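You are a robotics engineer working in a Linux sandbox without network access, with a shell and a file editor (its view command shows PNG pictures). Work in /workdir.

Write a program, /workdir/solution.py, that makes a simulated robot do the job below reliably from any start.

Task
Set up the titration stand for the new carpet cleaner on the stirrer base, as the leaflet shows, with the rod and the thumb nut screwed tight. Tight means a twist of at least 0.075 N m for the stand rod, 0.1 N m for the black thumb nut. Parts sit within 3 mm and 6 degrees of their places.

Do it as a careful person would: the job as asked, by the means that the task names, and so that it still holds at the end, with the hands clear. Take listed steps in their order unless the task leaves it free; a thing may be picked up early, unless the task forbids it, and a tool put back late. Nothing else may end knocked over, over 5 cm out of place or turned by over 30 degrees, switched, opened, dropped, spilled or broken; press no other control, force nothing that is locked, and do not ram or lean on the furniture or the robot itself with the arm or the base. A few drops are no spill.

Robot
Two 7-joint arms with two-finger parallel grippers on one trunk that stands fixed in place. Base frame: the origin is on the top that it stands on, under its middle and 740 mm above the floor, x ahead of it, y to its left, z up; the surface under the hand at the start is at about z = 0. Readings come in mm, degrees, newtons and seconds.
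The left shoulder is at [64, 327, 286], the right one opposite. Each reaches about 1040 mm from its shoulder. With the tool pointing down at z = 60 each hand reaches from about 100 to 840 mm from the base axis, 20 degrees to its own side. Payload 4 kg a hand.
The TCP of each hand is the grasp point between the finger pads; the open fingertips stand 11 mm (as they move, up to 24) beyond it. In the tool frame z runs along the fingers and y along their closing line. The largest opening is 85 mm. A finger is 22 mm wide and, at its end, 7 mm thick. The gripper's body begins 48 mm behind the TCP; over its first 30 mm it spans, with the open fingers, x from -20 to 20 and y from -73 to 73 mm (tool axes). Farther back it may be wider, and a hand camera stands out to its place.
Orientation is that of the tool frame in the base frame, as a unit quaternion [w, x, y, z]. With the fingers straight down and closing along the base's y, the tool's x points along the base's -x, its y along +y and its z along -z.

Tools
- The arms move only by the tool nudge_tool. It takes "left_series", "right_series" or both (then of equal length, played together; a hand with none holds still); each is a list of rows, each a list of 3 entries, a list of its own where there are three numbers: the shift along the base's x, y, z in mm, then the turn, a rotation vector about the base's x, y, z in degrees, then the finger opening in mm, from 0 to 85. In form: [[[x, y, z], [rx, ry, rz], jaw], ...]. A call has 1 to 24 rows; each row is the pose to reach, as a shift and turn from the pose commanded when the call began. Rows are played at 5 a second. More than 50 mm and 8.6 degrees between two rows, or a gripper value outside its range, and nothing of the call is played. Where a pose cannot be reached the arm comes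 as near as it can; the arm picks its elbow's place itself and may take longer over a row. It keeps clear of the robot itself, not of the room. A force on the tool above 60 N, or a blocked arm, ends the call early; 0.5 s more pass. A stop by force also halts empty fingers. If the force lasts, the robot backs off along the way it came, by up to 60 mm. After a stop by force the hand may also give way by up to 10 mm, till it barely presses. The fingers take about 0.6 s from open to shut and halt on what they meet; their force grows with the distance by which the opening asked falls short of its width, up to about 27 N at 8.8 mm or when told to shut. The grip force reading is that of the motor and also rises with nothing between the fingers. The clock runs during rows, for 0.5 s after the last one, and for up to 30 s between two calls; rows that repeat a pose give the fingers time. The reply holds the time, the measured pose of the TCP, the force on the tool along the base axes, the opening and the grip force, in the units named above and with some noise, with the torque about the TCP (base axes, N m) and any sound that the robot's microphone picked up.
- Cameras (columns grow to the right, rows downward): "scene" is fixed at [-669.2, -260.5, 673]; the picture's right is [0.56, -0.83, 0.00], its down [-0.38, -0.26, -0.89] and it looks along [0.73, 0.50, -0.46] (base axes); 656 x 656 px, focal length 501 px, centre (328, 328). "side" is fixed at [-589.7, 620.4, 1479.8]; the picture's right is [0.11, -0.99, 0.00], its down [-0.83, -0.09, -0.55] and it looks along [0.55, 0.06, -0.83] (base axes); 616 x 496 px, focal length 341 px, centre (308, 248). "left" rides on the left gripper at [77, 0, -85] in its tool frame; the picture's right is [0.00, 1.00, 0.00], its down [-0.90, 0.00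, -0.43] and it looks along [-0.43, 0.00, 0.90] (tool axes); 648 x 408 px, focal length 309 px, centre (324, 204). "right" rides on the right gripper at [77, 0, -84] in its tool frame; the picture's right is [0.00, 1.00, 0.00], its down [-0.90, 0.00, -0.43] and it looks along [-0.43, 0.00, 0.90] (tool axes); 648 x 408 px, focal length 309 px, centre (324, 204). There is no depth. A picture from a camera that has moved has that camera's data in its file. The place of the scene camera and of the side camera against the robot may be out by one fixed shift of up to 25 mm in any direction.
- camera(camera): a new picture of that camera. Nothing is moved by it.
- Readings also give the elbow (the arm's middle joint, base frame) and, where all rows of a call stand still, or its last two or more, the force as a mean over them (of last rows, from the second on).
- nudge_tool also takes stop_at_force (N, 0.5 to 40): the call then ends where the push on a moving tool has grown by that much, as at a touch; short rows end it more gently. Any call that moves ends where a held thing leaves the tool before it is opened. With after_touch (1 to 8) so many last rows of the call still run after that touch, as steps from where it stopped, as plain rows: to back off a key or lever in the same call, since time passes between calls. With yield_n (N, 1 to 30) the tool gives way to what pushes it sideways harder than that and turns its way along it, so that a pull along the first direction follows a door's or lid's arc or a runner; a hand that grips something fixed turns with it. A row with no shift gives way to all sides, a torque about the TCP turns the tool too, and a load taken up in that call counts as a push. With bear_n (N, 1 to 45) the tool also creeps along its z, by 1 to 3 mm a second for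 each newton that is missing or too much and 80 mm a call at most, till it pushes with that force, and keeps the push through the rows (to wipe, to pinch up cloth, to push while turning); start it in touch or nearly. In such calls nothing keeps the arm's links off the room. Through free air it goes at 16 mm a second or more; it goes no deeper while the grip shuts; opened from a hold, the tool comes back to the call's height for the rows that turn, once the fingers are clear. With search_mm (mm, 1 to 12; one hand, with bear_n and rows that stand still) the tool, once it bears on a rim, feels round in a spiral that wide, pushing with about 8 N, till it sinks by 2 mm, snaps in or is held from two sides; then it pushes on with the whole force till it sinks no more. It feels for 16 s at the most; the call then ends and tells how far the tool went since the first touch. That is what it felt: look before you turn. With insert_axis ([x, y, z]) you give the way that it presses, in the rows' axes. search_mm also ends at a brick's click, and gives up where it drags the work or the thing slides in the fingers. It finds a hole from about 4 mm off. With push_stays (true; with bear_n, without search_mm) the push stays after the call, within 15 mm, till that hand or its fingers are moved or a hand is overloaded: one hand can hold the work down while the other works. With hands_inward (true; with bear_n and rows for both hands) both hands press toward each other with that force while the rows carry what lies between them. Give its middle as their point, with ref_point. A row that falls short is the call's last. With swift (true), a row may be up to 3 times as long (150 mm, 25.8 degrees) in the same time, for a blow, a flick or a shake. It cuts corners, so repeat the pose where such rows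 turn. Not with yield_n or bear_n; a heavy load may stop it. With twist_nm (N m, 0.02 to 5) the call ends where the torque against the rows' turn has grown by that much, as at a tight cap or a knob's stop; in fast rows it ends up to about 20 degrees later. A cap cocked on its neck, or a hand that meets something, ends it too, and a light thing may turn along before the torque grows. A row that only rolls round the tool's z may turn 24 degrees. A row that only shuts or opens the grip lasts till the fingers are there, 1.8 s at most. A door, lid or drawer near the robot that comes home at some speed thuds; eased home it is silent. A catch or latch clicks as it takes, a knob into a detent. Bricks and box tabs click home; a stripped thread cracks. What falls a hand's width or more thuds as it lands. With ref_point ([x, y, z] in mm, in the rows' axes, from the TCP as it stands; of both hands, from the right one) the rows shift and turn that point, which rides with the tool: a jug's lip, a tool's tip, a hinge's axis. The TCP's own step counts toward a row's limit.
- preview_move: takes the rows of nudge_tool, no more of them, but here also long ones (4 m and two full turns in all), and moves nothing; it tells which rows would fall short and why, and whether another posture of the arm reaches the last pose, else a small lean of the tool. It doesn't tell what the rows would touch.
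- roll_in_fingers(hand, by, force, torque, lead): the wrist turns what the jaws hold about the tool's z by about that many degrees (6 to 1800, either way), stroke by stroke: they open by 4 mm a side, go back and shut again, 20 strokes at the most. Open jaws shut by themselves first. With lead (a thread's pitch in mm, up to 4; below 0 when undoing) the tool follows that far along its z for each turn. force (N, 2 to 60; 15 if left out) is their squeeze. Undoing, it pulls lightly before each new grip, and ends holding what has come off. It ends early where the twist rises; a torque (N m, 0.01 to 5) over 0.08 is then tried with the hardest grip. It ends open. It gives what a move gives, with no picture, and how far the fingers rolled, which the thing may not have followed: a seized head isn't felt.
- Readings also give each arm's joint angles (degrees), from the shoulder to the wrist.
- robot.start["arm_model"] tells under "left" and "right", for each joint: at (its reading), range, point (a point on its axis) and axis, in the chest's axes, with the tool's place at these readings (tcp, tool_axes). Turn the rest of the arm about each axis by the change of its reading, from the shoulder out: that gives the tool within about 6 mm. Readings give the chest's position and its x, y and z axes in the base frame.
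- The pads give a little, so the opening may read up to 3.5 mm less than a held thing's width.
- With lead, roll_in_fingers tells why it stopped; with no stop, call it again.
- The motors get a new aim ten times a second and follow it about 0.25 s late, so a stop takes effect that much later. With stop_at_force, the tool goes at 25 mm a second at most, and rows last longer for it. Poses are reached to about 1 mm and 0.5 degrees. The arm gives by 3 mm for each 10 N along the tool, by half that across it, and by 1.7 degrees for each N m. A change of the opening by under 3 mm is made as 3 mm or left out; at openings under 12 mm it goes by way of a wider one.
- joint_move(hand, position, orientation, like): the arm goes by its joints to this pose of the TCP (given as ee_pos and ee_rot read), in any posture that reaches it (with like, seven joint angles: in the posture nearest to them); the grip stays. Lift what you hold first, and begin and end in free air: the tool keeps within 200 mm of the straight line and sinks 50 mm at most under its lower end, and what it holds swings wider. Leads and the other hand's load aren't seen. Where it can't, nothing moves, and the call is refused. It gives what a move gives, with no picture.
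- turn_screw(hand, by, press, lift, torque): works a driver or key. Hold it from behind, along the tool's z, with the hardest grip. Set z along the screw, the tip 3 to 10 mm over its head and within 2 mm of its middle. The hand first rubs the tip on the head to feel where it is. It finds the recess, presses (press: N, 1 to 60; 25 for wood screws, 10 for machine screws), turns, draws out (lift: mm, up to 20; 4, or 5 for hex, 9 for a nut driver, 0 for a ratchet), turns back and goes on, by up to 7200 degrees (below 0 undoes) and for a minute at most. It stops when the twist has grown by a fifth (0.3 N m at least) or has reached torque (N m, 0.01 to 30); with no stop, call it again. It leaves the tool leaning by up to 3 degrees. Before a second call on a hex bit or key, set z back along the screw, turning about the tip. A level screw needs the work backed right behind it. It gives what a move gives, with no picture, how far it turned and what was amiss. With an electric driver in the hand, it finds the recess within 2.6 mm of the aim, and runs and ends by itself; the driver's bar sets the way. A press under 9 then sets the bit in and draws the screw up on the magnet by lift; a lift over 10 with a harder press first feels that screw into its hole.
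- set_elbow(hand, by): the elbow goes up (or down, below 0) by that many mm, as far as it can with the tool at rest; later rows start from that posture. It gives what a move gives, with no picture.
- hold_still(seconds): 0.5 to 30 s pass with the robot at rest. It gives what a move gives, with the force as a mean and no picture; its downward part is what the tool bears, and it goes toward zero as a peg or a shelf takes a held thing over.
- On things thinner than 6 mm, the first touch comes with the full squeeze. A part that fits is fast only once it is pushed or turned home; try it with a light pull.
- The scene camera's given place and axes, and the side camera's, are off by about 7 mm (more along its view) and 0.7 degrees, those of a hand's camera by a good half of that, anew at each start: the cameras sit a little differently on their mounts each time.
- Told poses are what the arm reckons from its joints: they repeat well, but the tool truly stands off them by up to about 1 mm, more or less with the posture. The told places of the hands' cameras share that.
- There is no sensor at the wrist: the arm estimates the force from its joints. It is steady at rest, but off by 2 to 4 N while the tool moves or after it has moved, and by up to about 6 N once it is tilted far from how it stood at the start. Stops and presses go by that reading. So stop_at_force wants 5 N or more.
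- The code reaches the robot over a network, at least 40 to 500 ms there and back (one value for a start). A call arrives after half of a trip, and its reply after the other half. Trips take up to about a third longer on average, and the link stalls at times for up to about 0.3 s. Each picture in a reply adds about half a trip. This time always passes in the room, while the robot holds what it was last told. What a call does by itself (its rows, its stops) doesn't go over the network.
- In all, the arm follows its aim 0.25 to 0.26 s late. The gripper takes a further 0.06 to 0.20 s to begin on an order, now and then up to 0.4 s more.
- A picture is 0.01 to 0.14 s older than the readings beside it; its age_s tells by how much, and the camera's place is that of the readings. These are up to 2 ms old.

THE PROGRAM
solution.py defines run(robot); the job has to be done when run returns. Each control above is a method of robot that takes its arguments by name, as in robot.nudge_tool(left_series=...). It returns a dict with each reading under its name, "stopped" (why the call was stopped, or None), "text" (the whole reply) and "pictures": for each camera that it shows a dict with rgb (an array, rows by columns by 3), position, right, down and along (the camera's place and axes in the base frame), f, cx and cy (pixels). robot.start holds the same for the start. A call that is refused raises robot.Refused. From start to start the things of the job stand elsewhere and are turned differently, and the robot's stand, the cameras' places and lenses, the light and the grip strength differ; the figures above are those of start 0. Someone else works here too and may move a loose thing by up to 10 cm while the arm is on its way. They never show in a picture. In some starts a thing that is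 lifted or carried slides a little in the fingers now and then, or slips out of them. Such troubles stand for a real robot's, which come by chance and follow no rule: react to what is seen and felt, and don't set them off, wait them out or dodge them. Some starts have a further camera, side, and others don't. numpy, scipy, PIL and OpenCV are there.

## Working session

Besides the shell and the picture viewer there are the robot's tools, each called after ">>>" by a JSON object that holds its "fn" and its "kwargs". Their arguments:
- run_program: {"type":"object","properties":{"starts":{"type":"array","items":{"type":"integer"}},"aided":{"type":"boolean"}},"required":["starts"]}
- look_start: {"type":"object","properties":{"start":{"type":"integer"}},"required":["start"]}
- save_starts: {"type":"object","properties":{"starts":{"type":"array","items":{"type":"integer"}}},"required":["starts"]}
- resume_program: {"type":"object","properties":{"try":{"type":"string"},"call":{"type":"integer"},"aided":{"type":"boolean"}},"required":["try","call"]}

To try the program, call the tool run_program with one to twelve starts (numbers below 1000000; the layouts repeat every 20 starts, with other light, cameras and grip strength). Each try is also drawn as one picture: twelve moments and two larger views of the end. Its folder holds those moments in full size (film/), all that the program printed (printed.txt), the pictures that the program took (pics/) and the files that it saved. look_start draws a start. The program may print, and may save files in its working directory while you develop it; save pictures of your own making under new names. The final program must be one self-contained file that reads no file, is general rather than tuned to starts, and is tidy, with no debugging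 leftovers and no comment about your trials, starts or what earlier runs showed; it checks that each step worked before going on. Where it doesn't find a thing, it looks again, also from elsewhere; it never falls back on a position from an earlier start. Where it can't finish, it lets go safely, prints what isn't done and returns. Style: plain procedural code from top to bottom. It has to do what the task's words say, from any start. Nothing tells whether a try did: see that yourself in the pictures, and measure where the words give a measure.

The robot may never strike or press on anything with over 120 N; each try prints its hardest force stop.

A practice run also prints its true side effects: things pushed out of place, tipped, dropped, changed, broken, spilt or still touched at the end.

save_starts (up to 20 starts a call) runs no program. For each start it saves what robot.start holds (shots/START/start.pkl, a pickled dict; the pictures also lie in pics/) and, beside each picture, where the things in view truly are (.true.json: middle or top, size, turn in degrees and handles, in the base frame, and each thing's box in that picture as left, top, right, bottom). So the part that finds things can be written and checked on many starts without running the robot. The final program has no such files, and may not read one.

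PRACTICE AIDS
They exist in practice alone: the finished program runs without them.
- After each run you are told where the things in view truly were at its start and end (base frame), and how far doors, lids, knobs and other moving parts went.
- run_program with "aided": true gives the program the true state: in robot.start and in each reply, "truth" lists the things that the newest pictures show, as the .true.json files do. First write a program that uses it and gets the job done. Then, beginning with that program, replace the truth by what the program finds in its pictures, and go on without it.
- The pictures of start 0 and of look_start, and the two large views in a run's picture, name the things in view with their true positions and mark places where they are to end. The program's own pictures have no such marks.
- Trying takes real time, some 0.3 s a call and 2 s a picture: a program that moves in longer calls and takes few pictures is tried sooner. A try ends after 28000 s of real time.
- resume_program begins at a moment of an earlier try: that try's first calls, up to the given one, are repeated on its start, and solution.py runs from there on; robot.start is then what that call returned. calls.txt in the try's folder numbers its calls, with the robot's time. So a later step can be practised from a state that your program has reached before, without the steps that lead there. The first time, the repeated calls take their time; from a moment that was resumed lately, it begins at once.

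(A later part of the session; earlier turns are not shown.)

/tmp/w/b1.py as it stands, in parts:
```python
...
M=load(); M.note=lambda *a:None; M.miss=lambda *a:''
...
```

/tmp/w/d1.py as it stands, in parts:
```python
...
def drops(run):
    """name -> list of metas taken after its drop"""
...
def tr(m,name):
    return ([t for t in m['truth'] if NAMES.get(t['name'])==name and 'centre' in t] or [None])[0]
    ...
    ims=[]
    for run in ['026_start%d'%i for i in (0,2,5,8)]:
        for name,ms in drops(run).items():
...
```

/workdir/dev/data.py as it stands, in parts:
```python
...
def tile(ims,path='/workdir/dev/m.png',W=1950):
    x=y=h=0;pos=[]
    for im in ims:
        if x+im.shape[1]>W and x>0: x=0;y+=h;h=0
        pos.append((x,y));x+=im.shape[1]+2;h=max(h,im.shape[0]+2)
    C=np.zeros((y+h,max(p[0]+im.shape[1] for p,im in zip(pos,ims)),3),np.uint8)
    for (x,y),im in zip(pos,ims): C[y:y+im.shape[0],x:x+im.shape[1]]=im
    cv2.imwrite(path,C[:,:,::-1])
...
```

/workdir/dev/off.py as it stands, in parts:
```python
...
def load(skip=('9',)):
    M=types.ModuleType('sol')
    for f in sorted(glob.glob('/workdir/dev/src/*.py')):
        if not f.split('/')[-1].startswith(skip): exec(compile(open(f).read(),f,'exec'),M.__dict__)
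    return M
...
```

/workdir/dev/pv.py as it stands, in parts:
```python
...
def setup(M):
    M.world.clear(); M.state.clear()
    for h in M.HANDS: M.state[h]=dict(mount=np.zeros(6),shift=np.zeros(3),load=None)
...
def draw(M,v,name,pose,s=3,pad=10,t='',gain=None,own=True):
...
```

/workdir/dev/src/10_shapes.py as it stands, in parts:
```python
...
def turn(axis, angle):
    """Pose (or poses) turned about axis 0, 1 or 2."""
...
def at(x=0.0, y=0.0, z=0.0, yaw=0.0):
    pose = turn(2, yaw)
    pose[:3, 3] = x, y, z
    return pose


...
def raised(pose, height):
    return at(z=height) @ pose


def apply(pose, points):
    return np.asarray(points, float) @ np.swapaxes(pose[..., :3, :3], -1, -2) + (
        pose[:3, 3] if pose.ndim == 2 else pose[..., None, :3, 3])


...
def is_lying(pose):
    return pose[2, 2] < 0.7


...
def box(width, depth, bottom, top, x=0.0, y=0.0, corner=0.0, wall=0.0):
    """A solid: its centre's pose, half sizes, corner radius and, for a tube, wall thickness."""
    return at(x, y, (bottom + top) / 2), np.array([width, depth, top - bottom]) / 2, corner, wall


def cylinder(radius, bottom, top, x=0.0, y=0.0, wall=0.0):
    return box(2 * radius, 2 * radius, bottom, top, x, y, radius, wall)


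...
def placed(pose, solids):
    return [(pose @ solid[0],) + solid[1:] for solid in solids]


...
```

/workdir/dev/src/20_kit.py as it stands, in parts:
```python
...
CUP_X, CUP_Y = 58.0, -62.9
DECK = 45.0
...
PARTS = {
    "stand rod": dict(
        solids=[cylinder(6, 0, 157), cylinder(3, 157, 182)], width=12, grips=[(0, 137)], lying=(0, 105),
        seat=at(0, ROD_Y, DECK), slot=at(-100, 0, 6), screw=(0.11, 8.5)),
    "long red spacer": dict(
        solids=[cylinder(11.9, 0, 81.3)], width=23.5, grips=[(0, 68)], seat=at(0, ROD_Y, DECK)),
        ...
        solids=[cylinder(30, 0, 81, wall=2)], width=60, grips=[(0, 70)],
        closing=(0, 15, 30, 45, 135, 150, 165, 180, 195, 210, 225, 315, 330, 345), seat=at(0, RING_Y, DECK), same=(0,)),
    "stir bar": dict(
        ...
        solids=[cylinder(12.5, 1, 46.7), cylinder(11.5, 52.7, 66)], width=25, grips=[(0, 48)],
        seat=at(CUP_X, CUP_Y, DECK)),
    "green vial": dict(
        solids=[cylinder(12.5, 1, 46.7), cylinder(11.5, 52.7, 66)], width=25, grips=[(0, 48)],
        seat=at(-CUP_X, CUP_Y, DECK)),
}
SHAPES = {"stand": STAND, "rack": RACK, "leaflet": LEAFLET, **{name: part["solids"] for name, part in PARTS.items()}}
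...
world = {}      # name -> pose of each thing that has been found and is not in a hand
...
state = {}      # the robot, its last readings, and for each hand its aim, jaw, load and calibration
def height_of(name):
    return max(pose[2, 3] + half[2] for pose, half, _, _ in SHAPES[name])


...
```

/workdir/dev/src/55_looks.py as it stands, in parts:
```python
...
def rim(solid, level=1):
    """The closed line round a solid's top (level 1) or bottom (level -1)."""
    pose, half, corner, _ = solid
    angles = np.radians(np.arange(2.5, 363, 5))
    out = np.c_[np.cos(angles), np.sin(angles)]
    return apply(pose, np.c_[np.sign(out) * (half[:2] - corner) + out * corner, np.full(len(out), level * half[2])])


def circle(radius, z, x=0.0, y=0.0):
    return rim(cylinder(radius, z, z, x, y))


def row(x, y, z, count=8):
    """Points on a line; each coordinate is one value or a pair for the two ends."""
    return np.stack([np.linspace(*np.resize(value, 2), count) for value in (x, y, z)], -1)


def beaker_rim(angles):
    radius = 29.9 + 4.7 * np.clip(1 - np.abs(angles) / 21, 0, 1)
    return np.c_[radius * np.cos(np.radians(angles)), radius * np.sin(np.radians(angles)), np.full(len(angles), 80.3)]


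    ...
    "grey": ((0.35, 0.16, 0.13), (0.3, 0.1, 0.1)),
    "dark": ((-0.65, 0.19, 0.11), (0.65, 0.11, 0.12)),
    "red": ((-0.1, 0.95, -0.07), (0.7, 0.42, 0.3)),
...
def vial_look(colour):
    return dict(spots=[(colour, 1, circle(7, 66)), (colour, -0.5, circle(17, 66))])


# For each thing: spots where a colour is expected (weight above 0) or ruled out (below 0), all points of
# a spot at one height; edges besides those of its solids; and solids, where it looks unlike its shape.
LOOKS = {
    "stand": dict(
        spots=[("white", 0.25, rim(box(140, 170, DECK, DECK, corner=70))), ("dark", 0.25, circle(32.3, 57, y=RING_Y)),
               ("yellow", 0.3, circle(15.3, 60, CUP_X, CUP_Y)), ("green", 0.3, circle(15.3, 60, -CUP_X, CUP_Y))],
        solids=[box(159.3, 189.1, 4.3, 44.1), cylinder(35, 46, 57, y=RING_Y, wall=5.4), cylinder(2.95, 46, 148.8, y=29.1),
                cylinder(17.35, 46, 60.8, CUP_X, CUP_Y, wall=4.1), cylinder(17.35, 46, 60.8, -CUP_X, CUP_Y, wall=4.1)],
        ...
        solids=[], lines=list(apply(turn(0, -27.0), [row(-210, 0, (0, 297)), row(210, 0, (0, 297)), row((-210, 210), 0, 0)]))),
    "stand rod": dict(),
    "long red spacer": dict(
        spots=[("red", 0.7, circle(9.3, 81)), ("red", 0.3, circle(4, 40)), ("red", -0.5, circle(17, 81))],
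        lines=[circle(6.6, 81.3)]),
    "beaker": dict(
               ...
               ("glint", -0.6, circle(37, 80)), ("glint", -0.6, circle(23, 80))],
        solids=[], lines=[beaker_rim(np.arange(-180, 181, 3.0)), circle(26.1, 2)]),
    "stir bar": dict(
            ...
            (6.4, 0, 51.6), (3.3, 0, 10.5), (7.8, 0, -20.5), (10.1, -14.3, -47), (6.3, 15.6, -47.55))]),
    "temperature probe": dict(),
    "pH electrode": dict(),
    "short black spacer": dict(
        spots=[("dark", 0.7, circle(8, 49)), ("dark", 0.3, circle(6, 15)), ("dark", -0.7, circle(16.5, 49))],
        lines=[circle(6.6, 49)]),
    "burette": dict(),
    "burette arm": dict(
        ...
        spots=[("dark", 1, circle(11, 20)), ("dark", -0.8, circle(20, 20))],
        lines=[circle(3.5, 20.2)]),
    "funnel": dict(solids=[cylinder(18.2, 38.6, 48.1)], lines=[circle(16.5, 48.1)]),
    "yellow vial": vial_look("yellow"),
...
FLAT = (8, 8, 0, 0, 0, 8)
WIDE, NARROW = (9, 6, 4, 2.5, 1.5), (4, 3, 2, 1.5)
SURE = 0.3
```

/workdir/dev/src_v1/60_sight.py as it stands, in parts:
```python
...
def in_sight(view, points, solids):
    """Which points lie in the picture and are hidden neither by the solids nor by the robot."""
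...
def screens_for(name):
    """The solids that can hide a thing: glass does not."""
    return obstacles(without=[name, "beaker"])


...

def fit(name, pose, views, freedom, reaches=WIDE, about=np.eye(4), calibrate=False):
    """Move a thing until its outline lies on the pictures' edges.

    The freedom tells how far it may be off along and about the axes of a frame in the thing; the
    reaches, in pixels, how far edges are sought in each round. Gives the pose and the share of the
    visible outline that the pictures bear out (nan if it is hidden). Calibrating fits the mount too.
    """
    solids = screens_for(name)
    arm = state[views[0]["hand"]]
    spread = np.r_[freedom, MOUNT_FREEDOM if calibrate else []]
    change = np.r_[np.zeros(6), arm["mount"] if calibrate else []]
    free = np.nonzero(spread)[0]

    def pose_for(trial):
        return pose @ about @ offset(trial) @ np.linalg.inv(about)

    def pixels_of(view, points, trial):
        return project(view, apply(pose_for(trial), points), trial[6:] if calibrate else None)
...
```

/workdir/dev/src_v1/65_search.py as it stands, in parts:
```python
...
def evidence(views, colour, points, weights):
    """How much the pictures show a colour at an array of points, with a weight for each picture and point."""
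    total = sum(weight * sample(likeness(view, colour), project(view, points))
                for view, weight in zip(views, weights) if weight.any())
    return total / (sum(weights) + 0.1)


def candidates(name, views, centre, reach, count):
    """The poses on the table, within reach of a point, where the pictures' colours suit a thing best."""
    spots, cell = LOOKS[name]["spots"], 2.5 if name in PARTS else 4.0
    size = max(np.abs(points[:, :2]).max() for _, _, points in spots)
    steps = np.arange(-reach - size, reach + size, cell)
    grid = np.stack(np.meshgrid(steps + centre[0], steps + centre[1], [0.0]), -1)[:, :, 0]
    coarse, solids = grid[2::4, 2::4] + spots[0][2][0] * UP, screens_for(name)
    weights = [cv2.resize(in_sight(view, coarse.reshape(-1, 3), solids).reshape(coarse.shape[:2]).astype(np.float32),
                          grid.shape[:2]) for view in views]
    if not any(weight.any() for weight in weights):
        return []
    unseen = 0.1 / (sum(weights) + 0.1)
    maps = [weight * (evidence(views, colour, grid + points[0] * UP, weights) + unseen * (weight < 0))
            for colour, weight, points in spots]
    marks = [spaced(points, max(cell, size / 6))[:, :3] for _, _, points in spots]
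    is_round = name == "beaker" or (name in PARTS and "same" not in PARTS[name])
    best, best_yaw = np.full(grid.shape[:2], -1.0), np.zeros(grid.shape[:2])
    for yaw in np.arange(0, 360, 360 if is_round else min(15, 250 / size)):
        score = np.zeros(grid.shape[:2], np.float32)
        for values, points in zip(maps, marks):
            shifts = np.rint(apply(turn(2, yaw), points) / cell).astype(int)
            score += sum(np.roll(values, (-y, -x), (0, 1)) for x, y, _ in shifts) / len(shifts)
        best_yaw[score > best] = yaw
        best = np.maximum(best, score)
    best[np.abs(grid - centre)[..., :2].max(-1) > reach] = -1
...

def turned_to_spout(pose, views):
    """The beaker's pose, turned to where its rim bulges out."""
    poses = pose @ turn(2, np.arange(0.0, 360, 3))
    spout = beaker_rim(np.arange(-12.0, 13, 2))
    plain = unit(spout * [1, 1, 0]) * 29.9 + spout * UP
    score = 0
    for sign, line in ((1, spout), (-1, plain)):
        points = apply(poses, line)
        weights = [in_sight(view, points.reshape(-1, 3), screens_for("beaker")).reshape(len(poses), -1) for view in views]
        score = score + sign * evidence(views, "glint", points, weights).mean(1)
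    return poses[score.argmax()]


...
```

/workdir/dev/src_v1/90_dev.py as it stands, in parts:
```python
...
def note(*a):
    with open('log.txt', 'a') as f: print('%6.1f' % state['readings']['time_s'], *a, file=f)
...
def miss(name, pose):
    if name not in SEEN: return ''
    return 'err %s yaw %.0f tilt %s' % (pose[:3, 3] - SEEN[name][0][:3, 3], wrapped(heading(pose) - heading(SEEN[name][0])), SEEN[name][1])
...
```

View /workdir/dev/m.png

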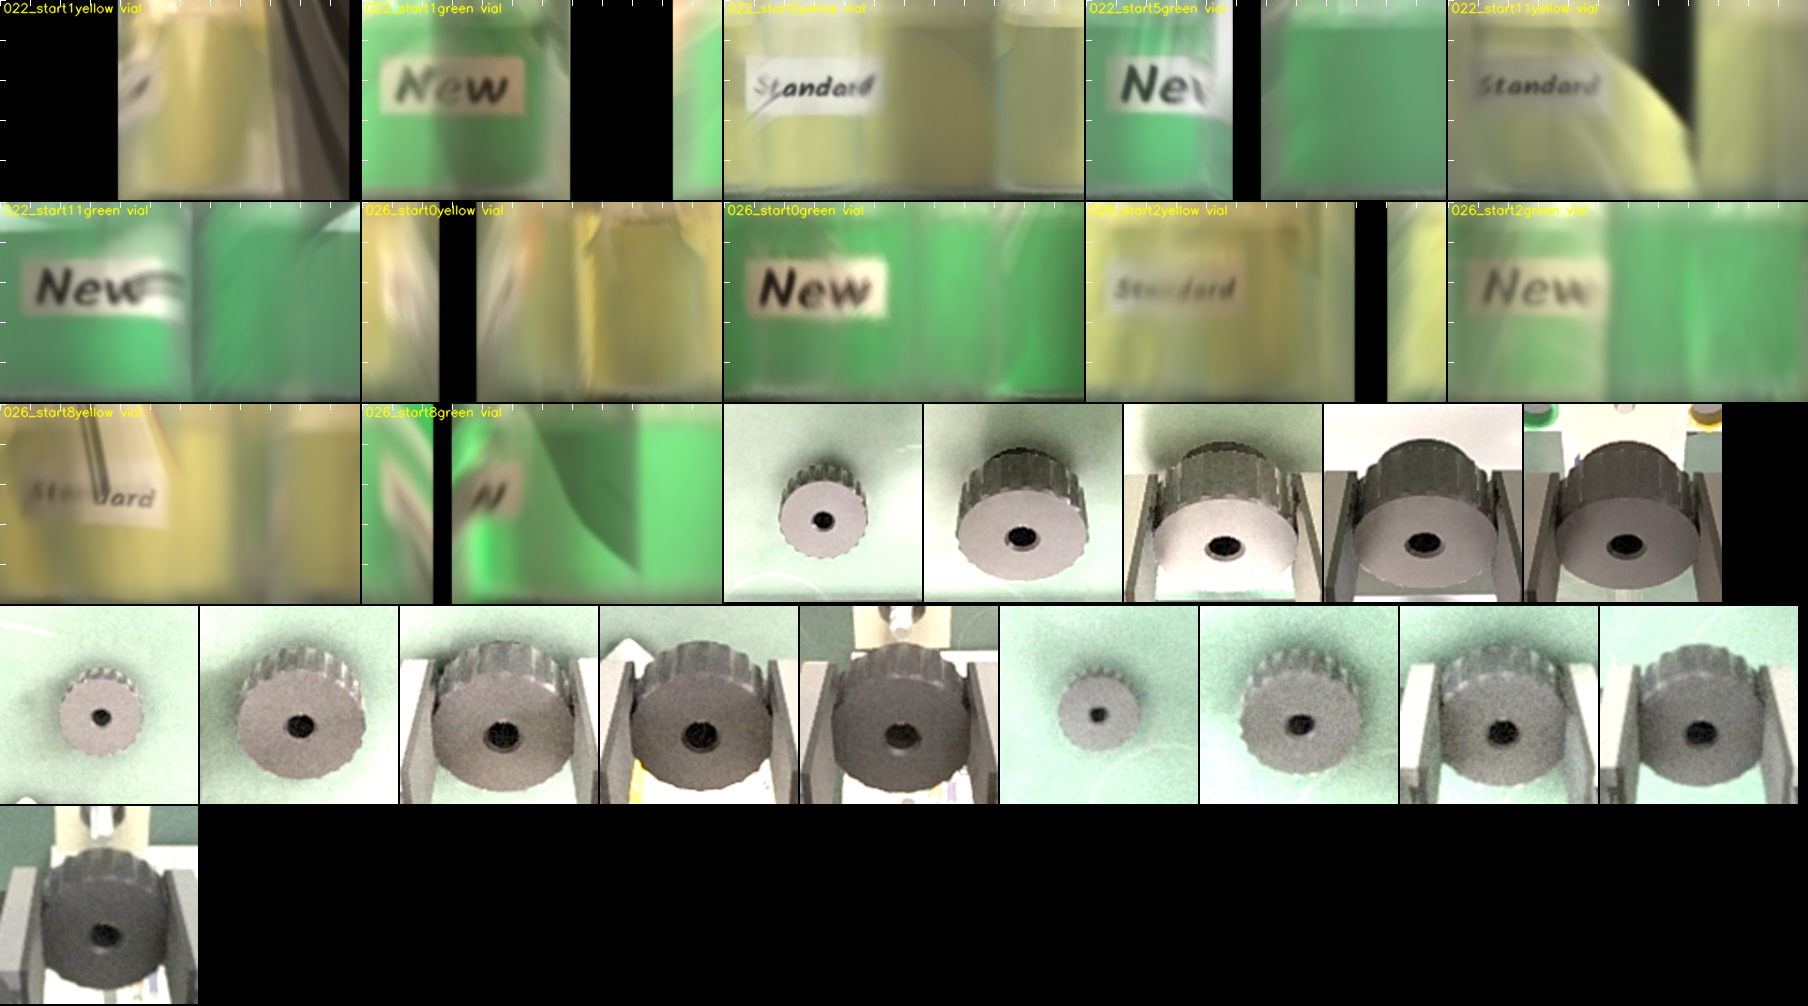

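```bash
cd /workdir/dev/src && python3 - <<'E'
def sub(f,a,b):
    s=open(f).read(); assert s.count(a)==1,(f,a,s.count(a)); open(f,'w').write(s.replace(a,b))
# beaker flats, vial labels
sub('20_kit.py','closing=(0, 15, 30, 45, 135, 150, 165, 180, 195, 210, 225, 315, 330, 345), seat','closing=np.array([0, 1, 2, 5, 6, 7, 8, 9, 12, 13]) * 360 / 14, seat')
sub('20_kit.py','seat=at(CUP_X, CUP_Y, DECK)),','seat=at(CUP_X, CUP_Y, DECK), same=(0,)),')
sub('20_kit.py','seat=at(-CUP_X, CUP_Y, DECK)),','seat=at(-CUP_X, CUP_Y, DECK), same=(0,)),')
s=open('55_looks.py').read()
s=s.replace('''def beaker_rim(angles):
    radius = 29.9 + 4.7 * np.clip(1 - np.abs(angles) / 21, 0, 1)
    return np.c_[radius * np.cos(np.radians(angles)), radius * np.sin(np.radians(angles)), np.full(len(angles), 80.3)]
''','''def arc(radius, z, first, last, bulge=0.0):
    """Points on an arc round the z axis, which may bulge out into a spout on the x axis."""
    angles = np.arange(first, last + 1, 2.5)
    radius = radius + bulge * np.clip(1 - np.abs(angles) / 21, 0, 1)
    return np.c_[radius * np.cos(np.radians(angles)), radius * np.sin(np.radians(angles)), np.full(len(angles), z)]
''')
s=s.replace('''    "dark": (''','''    "plain": ((0.3, 0.17, 0.07), (1.5, 0.2, 0.2)),
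    "dark": (''')
s=s.replace('''    return dict(spots=[(colour, 1, circle(7, 66)), (colour, -0.5, circle(17, 66))])
''','''    return dict(spots=[(colour, 1, circle(7, 66)), (colour, -0.5, circle(17, 66))], fallen=(90, colour, 55, 64),
                mark=[("plain", weight, arc(12.5, z, first, last)) for z in (24, 28, 32)
                      for weight, first, last in ((1.4, -160, -20), (-2.2, -20, 200))])
''')
s=s.replace('''# a spot at one height; edges besides those of its solids; and solids, where it looks unlike its shape.
''','''# a spot at one height; edges besides those of its solids; and solids, where it looks unlike its shape.
# A round part may have a mark, spots that tell how it is turned about its axis; fallen gives the angle
# at which it lies on the table, and a colour with the stretch of the axis that has it.
''')
s=s.replace('''    "stand rod": dict(),''','''    "stand rod": dict(
        spots=[("table", weight, circle(radius, z)) for z in (30, 150) for weight, radius in ((-0.5, 3), (0.6, 14))],
        fallen=(90, "plain", 5, 150)),''')
s=s.replace('''        lines=[circle(6.6, 81.3)]),''','''        lines=[circle(6.6, 81.3)], fallen=(90, "red", 5, 76)),''')
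s=s.replace('''        solids=[], lines=[beaker_rim(np.arange(-180, 181, 3.0)), circle(26.1, 2)]),''','''        solids=[], lines=[arc(29.9, 80.3, -180, 180, 4.7), circle(26.1, 2)], fallen=(88, "plain", 5, 76),
        mark=[("glint", 1, arc(29.9, 80.3, -12.5, 12.5, 4.7)), ("glint", -1, arc(29.9, 80.3, -12.5, 12.5))]),''')
s=s.replace('''    "temperature probe": dict(),
    "pH electrode": dict(),''','''    "temperature probe": dict(fallen=(90, "orange", 86, 116)),
    "pH electrode": dict(fallen=(88, "navy", 89, 119)),''')
s=s.replace('''        lines=[circle(6.6, 49)]),
    "burette": dict(),''','''        lines=[circle(6.6, 49)], fallen=(90, "dark", 5, 44)),
    "burette": dict(fallen=(92, "green", 40, 52), mark=[("green", 1, row(0, (10, 17), 44.5)), ("green", -1, row(0, (21, 24), 44.5))]),''')
s=s.replace('''        lines=[circle(3.5, 20.2)]),
    "funnel": dict(solids=[cylinder(18.2, 38.6, 48.1)], lines=[circle(16.5, 48.1)]),''','''        solids=[cylinder(14.9, 6, 20.2), cylinder(10.5, 0, 6)], lines=[circle(3.5, 20.2)], fallen=(90, "dark", 4, 16)),
    "funnel": dict(
        solids=[cylinder(18.2, 38.6, 48.1), cylinder(3, 0, 18)], lines=[circle(16.5, 48.1)], fallen=(67, "blue", 15, 42)),''')
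open('55_looks.py','w').write(s)

s=open('65_search.py').read()
s=s.replace('''def candidates(name, views, centre, reach, count):
    """The poses on the table, within reach of a point, where the pictures' colours suit a thing best."""
    spots, cell = LOOKS[name]["spots"], 2.5 if name in PARTS else 4.0
''','''def candidates(name, spots, views, centre, reach, count):
    """The places on the table, within reach of a point, where the pictures' colours suit a thing's spots best."""
    cell = 2.5 if name in PARTS else 4.0
''')
s=s.replace('''    is_round = name == "beaker" or (name in PARTS and "same" not in PARTS[name])
''','''    is_round = all(np.ptp(np.linalg.norm(points[:, :2], axis=1)) < 0.1 for _, _, points in spots)
''')
s=s[:s.index('def turned_to_spout')]+'''def turned_to_mark(name, pose, views):
    """A round part's pose, turned about its axis to where the pictures show its spout, tap or label."""
    poses, score = pose @ turn(2, np.arange(0.0, 360, 2)), 0
    solids = screens_for(name) + ([] if name == "beaker" else placed(pose, [s for s in SHAPES[name] if s[2]]))
    for colour, weight, points in LOOKS[name]["mark"]:
        points = apply(poses, points)
        weights = [in_sight(view, points.reshape(-1, 3), solids).reshape(len(poses), -1) for view in views]
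        score = score + weight * evidence(views, colour, points, weights).mean(1)
    return poses[score.argmax()]


def on_table(name, pose):
    """The pose, raised or lowered until the part rests on the table."""
    rims = np.vstack([rim(solid, level) for solid in SHAPES[name] if solid[2] for level in (1, -1)])
    return raised(pose, -apply(pose, rims)[:, 2].min())


def fallen_look(name):
    """A round part's pose as it lies along the x axis, and the spots that it then shows."""
    lean, colour, first, last = LOOKS[name]["fallen"]
    length, width = height_of(name), 2 * max(solid[2] for solid in SHAPES[name])
    rest = on_table(name, turn(1, lean) @ at(z=-length / 2))
    level = apply(rest, [0, 0, length / 2])[2]
    return rest, [(colour, 0.5, row((first - length / 2, last - length / 2), 0, level)),
                  ("table", -0.5, row((3 - length / 2, length / 2 - 3), 0, level)),
                  ("table", 0.6, rim(box(length + 14, width + 14, level, level)))]


def find(name, views, centre, reach, fallen=False):
    """Search the pictures for a thing on the table, and note its pose. Tells whether it was found."""
    world.pop(name, None)
    rests = [(np.eye(4), LOOKS[name]["spots"])] if "spots" in LOOKS[name] else []
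    best = SURE
    for rest, spots in rests + ([fallen_look(name)] if fallen and "fallen" in LOOKS[name] else []):
        for score, place in candidates(name, spots, views, centre, reach, 3):
            for pose in [place @ rest, place @ turn(2, 180.0) @ rest][:1 + is_lying(rest)]:
                pose, support = fit(name, pose, views, FLAT)
                if "mark" in LOOKS[name]:
                    pose = turned_to_mark(name, pose, views)
                if is_lying(rest):
                    pose = on_table(name, fit(name, pose, views, (2, 2, 1.5, 0, 2, 2), NARROW)[0])
                pose, support = fit(name, pose, views, FLAT, NARROW)
                note("    find", name, "lying" * bool(is_lying(rest)), "%.2f %.2f" % (score, support), miss(name, pose))  # dev
                if score * support > best:
                    best, world[name] = score * support, pose
    return name in world
'''
open('65_search.py','w').write(s)
s=open('60_sight.py').read()
s=s.replace('reaches=WIDE, about=np.eye(4), calibrate=False):','reaches=WIDE, about=None, calibrate=False):')
s=s.replace('''    solids = screens_for(name)
    arm = state[views[0]["hand"]]
''','''    solids, about = screens_for(name), level_frame(name, pose) if about is None else about
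    arm = state[views[0]["hand"]]
''')
s=s.replace('''def fit(name''','''def level_frame(name, pose):
    """A level frame in a thing: its own if it stands, one along its axis if it lies."""
    if not is_lying(pose):
        return np.eye(4)
    return np.linalg.inv(pose) @ at(*apply(pose, [0, 0, height_of(name) / 2]), np.degrees(np.arctan2(pose[1, 2], pose[0, 2])))


def fit(name''')
open('60_sight.py','w').write(s)
sub('10_shapes.py','return pose[2, 2] < 0.7','return bool(pose[2, 2] < 0.7)')
E
cat > /tmp/w/d2.py <<'E'
import sys; sys.path.insert(0,'/tmp/w')
from d1 import *
import pv,time
ims=[]
def nt(*a): LOG.append(' '.join(str(x) for x in a[2:4]))
M.note=nt
for run in ['026_start%d'%int(i) for i in sys.argv[1:]]:
    for name,ms in drops(run).items():
        ts=[tr(m,name) for m in ms if tr(m,name)]
        if not ts: continue
        t=ts[-1]; vs=[]
        for m in ms: v=setup(m); v['m']=m; vs.append(v)
        LOG=[]; t0=time.time()
        ok=M.find(name,vs,np.array(t['centre'])*[1,1,0]+[30,-20,0],160,True)
        r=''
        if ok:
            p=M.world[name]; c=M.apply(p,[0,4.5*(name=='burette'),M.height_of(name)/2])
            r='err %s tilt %.1f'%(c-t['centre'],np.degrees(np.arccos(p[2,2])))
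            if t['tilt']>20: ims.append(pv.draw(M,vs[-1],name,p,s=2,t=name))
        print(run[4:],name,len(vs),'tilt',t['tilt'],ok,r,LOG,'%.1fs'%(time.time()-t0),flush=True)
pickle.dump(ims,open('/tmp/w/ims%s.pkl'%sys.argv[1],'wb'))
E
cd /tmp/w; python3 d2.py 0 5 > a.txt 2>&1 & cd /tmp/w; python3 d2.py 2 8 > b.txt 2>&1; wait; cat a.txt b.txt | cut -c1-260; python3 -c "
import sys; sys.path.insert(0,'/workdir/dev')
from data import *
ims=pickle.load(open('/tmp/w/ims0.pkl','rb'))+pickle.load(open('/tmp/w/ims2.pkl','rb')); ims.sort(key=lambda i:-i.shape[0]); tile(ims,W=1900)"
```

```text
start0 stand rod 1 tilt 90 True err [1.19 0.14 0.37] tilt 90.3 [' 0.74 0.40', ' 0.69 0.47', ' 0.47 0.17', 'lying 0.94 0.47', 'lying 0.94 0.58', 'lying 0.92 0.43', 'lying 0.92 0.45', 'lying 0.90 0.48', 'lying 0.90 0.36'] 0.9s
start0 burette 3 tilt 92 False  ['lying 0.10 0.38', 'lying 0.10 0.33', 'lying 0.10 0.13', 'lying 0.10 0.09', 'lying 0.09 0.19', 'lying 0.09 0.17'] 2.3s
start0 funnel 3 tilt 67 True err [-0.58  1.04  1.19] tilt 66.9 ['lying 0.78 0.22', 'lying 0.78 0.21', 'lying 0.72 0.82', 'lying 0.72 0.18', 'lying 0.67 0.24', 'lying 0.67 0.18'] 1.5s
start0 pH electrode 2 tilt 88 True err [0.03 1.24 0.51] tilt 87.8 ['lying 0.98 0.82', 'lying 0.98 0.52', 'lying 0.84 0.65', 'lying 0.84 0.55', 'lying 0.72 0.58', 'lying 0.72 0.37'] 1.2s
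start0 temperature probe 3 tilt 90 True err [-1.76  1.37 -0.15] tilt 90.2 ['lying 1.00 0.85', 'lying 1.00 0.44', 'lying 0.87 0.72', 'lying 0.87 0.46', 'lying 0.72 0.51', 'lying 0.72 0.37'] 1.7s
start0 long red spacer 3 tilt 0 True err [-1.01  0.54 -0.35] tilt 0.0 [' 0.61 0.98', ' 0.29 0.23', ' 0.24 0.33', 'lying 0.42 0.19', 'lying 0.42 0.21', 'lying 0.40 0.22', 'lying 0.40 0.26', 'lying 0.40 0.19', 'lying 0.40 0.18'] 1.6s
start0 yellow vial 3 tilt 0 True err [-0.85  0.81  0.  ] tilt 0.0 [' 0.88 0.90', ' 0.27 0.91', ' 0.20 0.91', 'lying 0.60 0.29', 'lying 0.60 0.19', 'lying 0.56 0.23', 'lying 0.56 0.25', 'lying 0.55 0.17', 'lying 0.55 0.18'] 28.7s
start0 green vial 3 tilt 90 True err [-0.7   1.7  -0.24] tilt 89.5 [' 0.27 0.44', ' 0.15 0.27', ' 0.14 0.27', 'lying 0.88 0.87', 'lying 0.88 0.67', 'lying 0.73 0.30', 'lying 0.73 0.28', 'lying 0.70 0.32', 'lying 0.70 0.16'] 30.0s
start0 short black spacer 3 tilt 0 True err [-0.77  1.09 -0.5 ] tilt 0.0 [' 0.73 0.96', ' 0.20 0.35', ' 0.19 0.24', 'lying 0.71 0.28', 'lying 0.71 0.24', 'lying 0.52 0.31', 'lying 0.52 0.28', 'lying 0.45 0.33', 'lying 0.45 0.41'] 1.6s
start0 thumb nut 3 tilt 0 True err [0.19 1.37 0.1 ] tilt 0.0 [' 0.58 0.95', ' 0.12 0.28', ' 0.12 0.32', 'lying 0.84 0.52', 'lying 0.84 0.51', 'lying 0.78 0.38', 'lying 0.78 0.33', 'lying 0.78 0.38', 'lying 0.78 0.40'] 1.4s
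start5 stand rod 1 tilt 0 True err [ 0.83 -0.02 -1.  ] tilt 0.0 [' 0.78 0.86', ' 0.54 0.70', ' 0.52 0.15', 'lying 0.68 0.73', 'lying 0.68 0.56', 'lying 0.67 0.38', 'lying 0.67 0.45', 'lying 0.67 0.73', 'lying 0.67 0.68'] 0.8s
start5 burette 3 tilt 90 True err [0.41 0.84 0.59] tilt 90.9 ['lying 0.98 0.69', 'lying 0.98 0.47', 'lying 0.75 0.33', 'lying 0.75 0.24', 'lying 0.73 0.41', 'lying 0.73 0.36'] 2.2s
start5 funnel 3 tilt 67 True err [ 0.84 -0.09  1.07] tilt 67.2 ['lying 0.78 0.34', 'lying 0.78 0.33', 'lying 0.59 0.26', 'lying 0.59 0.32', 'lying 0.56 0.80', 'lying 0.56 0.38'] 1.2s
start5 pH electrode 3 tilt 88 True err [ 0.4  -0.7   0.72] tilt 87.7 ['lying 0.89 0.83', 'lying 0.89 0.63', 'lying 0.74 0.67', 'lying 0.74 0.55', 'lying 0.64 0.40', 'lying 0.64 0.31'] 1.5s
start5 beaker 3 tilt 0 True err [ 0.74  0.59 -0.5 ] tilt 0.0 [' 1.01 0.94', ' 0.11 0.08', ' 0.11 0.12', 'lying 0.82 0.09', 'lying 0.82 0.13', 'lying 0.80 0.10', 'lying 0.80 0.12', 'lying 0.79 0.18', 'lying 0.79 0.11'] 1.9s
start5 short black spacer 3 tilt 0 True err [ 0.39  0.14 -0.5 ] tilt 0.0 [' 0.71 0.97', ' 0.23 0.26', ' 0.19 0.31', 'lying 0.69 0.31', 'lying 0.69 0.30', 'lying 0.52 0.36', 'lying 0.52 0.37', 'lying 0.51 0.38', 'lying 0.51 0.44'] 1.2s
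start2 stand rod 3 tilt 90 True err [ 0.61 -0.37  1.93] tilt 91.7 [' 0.33 0.09', ' 0.30 0.11', ' 0.29 0.10', 'lying 0.83 0.56', 'lying 0.83 0.49', 'lying 0.81 0.45', 'lying 0.81 0.50', 'lying 0.79 0.44', 'lying 0.79 0.40'] 2.5s
start2 funnel 3 tilt 180 False  ['lying 0.96 0.19', 'lying 0.96 0.20', 'lying 0.81 0.18', 'lying 0.81 0.16', 'lying 0.67 0.30', 'lying 0.67 0.22'] 1.6s
start2 pH electrode 3 tilt 88 True err [-0.36 -0.03  1.86] tilt 86.7 ['lying 0.96 0.70', 'lying 0.96 0.57', 'lying 0.85 0.65', 'lying 0.85 0.50', 'lying 0.66 0.48', 'lying 0.66 0.55'] 1.8s
start2 temperature probe 3 tilt 90 True err [-1.21 -0.22 -0.69] tilt 88.7 ['lying 0.99 0.85', 'lying 0.99 0.52', 'lying 0.78 0.57', 'lying 0.78 0.43', 'lying 0.73 0.66', 'lying 0.73 0.38'] 1.7s
start2 beaker 3 tilt 88 True err [ 0.61 -1.55  1.33] tilt 88.1 [' 0.12 0.12', ' 0.12 0.14', ' 0.11 0.12', 'lying 0.96 0.35', 'lying 0.96 0.46', 'lying 0.89 0.06', 'lying 0.89 0.20', 'lying 0.88 0.09', 'lying 0.88 0.13'] 2.5s
start2 yellow vial 3 tilt 90 True err [-0.01  0.99 -0.2 ] tilt 89.5 [' 0.21 0.21', ' 0.17 0.16', ' 0.08 0.14', 'lying 0.99 0.75', 'lying 0.99 0.63', 'lying 0.70 0.29', 'lying 0.70 0.23', 'lying 0.68 0.20', 'lying 0.68 0.11'] 29.3s
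start2 green vial 3 tilt 90 True err [ 0.1   0.63 -0.48] tilt 90.1 [' 0.45 0.45', ' 0.32 0.62', ' 0.25 0.37', 'lying 0.92 0.87', 'lying 0.92 0.70', 'lying 0.64 0.42', 'lying 0.64 0.35', 'lying 0.63 0.37', 'lying 0.63 0.33'] 29.1s
start2 short black spacer 3 tilt 0 True err [-0.43  0.41 -0.5 ] tilt 0.0 [' 0.70 0.97', ' 0.20 0.15', ' 0.18 0.20', 'lying 0.66 0.27', 'lying 0.66 0.32', 'lying 0.53 0.27', 'lying 0.53 0.27', 'lying 0.51 0.25', 'lying 0.51 0.22'] 1.2s
start2 thumb nut 1 tilt 90 True err [-0.08  2.94  1.11] tilt 88.7 [' 0.69 0.57', ' 0.11 0.31', ' 0.09 0.31', 'lying 0.78 0.63', 'lying 0.78 0.65', 'lying 0.78 0.45', 'lying 0.78 0.68', 'lying 0.66 0.24', 'lying 0.66 0.26'] 0.5s
start2 electrode head 1 tilt 0 True err [0.26 0.48 0.15] tilt 0.0 [' 0.74 0.96', ' 0.49 0.42', ' 0.41 0.33'] 0.3s
start8 stand rod 3 tilt 3 True err [-108.95   95.25  -83.31] tilt 88.3 [' 0.52 0.42', ' 0.31 0.08', ' 0.29 0.12', 'lying 0.73 0.33', 'lying 0.73 0.44', 'lying 0.71 0.32', 'lying 0.71 0.15', 'lying 0.71 0.25', 'lying 0.71 0.52'] 1.9s
start8 burette 3 tilt 97 True err [-3.77  0.97  3.62] tilt 92.3 ['lying 0.92 0.55', 'lying 0.92 0.46', 'lying 0.73 0.25', 'lying 0.73 0.25', 'lying 0.71 0.38', 'lying 0.71 0.32'] 2.2s
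start8 pH electrode 1 tilt 88 True err [ 0.08 -0.64  1.44] tilt 87.0 ['lying 0.93 0.77', 'lying 0.93 0.49', 'lying 0.80 0.61', 'lying 0.80 0.43', 'lying 0.71 0.76', 'lying 0.71 0.57'] 0.6s
start8 temperature probe 3 tilt 90 True err [-0.27  1.32 -0.12] tilt 90.2 ['lying 1.01 0.85', 'lying 1.01 0.47', 'lying 0.84 0.85', 'lying 0.84 0.35', 'lying 0.77 0.42', 'lying 0.77 0.21'] 1.5s
start8 beaker 3 tilt 88 True err [0.03 1.26 1.1 ] tilt 88.4 [' 0.15 0.18', ' 0.12 0.15', ' 0.11 0.19', 'lying 0.94 0.41', 'lying 0.94 0.15', 'lying 0.92 0.14', 'lying 0.92 0.83', 'lying 0.87 0.22', 'lying 0.87 0.28'] 1.8s
start8 long red spacer 3 tilt 0 True err [ 0.04  0.47 -0.35] tilt 0.0 [' 0.64 0.97', ' 0.30 0.29', ' 0.28 0.22', 'lying 0.50 0.26', 'lying 0.50 0.25', 'lying 0.48 0.31', 'lying 0.48 0.31', 'lying 0.46 0.32', 'lying 0.46 0.30'] 1.3s
start8 yellow vial 3 tilt 0 True err [0.19 0.68 0.  ] tilt 0.0 [' 0.90 0.86', ' 0.23 0.86', ' 0.19 0.44', 'lying 0.56 0.19', 'lying 0.56 0.18', 'lying 0.55 0.29', 'lying 0.55 0.28', 'lying 0.54 0.29', 'lying 0.54 0.17'] 14.2s
start8 green vial 3 tilt 90 True err [ 0.3   0.4  -0.24] tilt 89.5 [' 0.24 0.22', ' 0.15 0.38', ' 0.12 0.42', 'lying 0.77 0.83', 'lying 0.77 0.69', 'lying 0.55 0.35', 'lying 0.55 0.29', 'lying 0.55 0.36', 'lying 0.55 0.18'] 14.7s
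start8 short black spacer 1 tilt 0 True err [ 0.33  0.15 -0.5 ] tilt 0.0 [' 0.65 0.93', ' 0.23 0.25', ' 0.18 0.27', 'lying 0.70 0.39', 'lying 0.70 0.34', 'lying 0.67 0.36', 'lying 0.67 0.39', 'lying 0.51 0.30', 'lying 0.51 0.31'] 0.5s
start8 thumb nut 3 tilt 0 True err [-0.46  0.54  0.1 ] tilt 0.0 [' 0.65 0.90', ' 0.15 0.23', ' 0.10 0.21', 'lying 0.87 0.54', 'lying 0.87 0.40', 'lying 0.78 0.29', 'lying 0.78 0.33', 'lying 0.77 0.37', 'lying 0.77 0.22'] 1.5s
```

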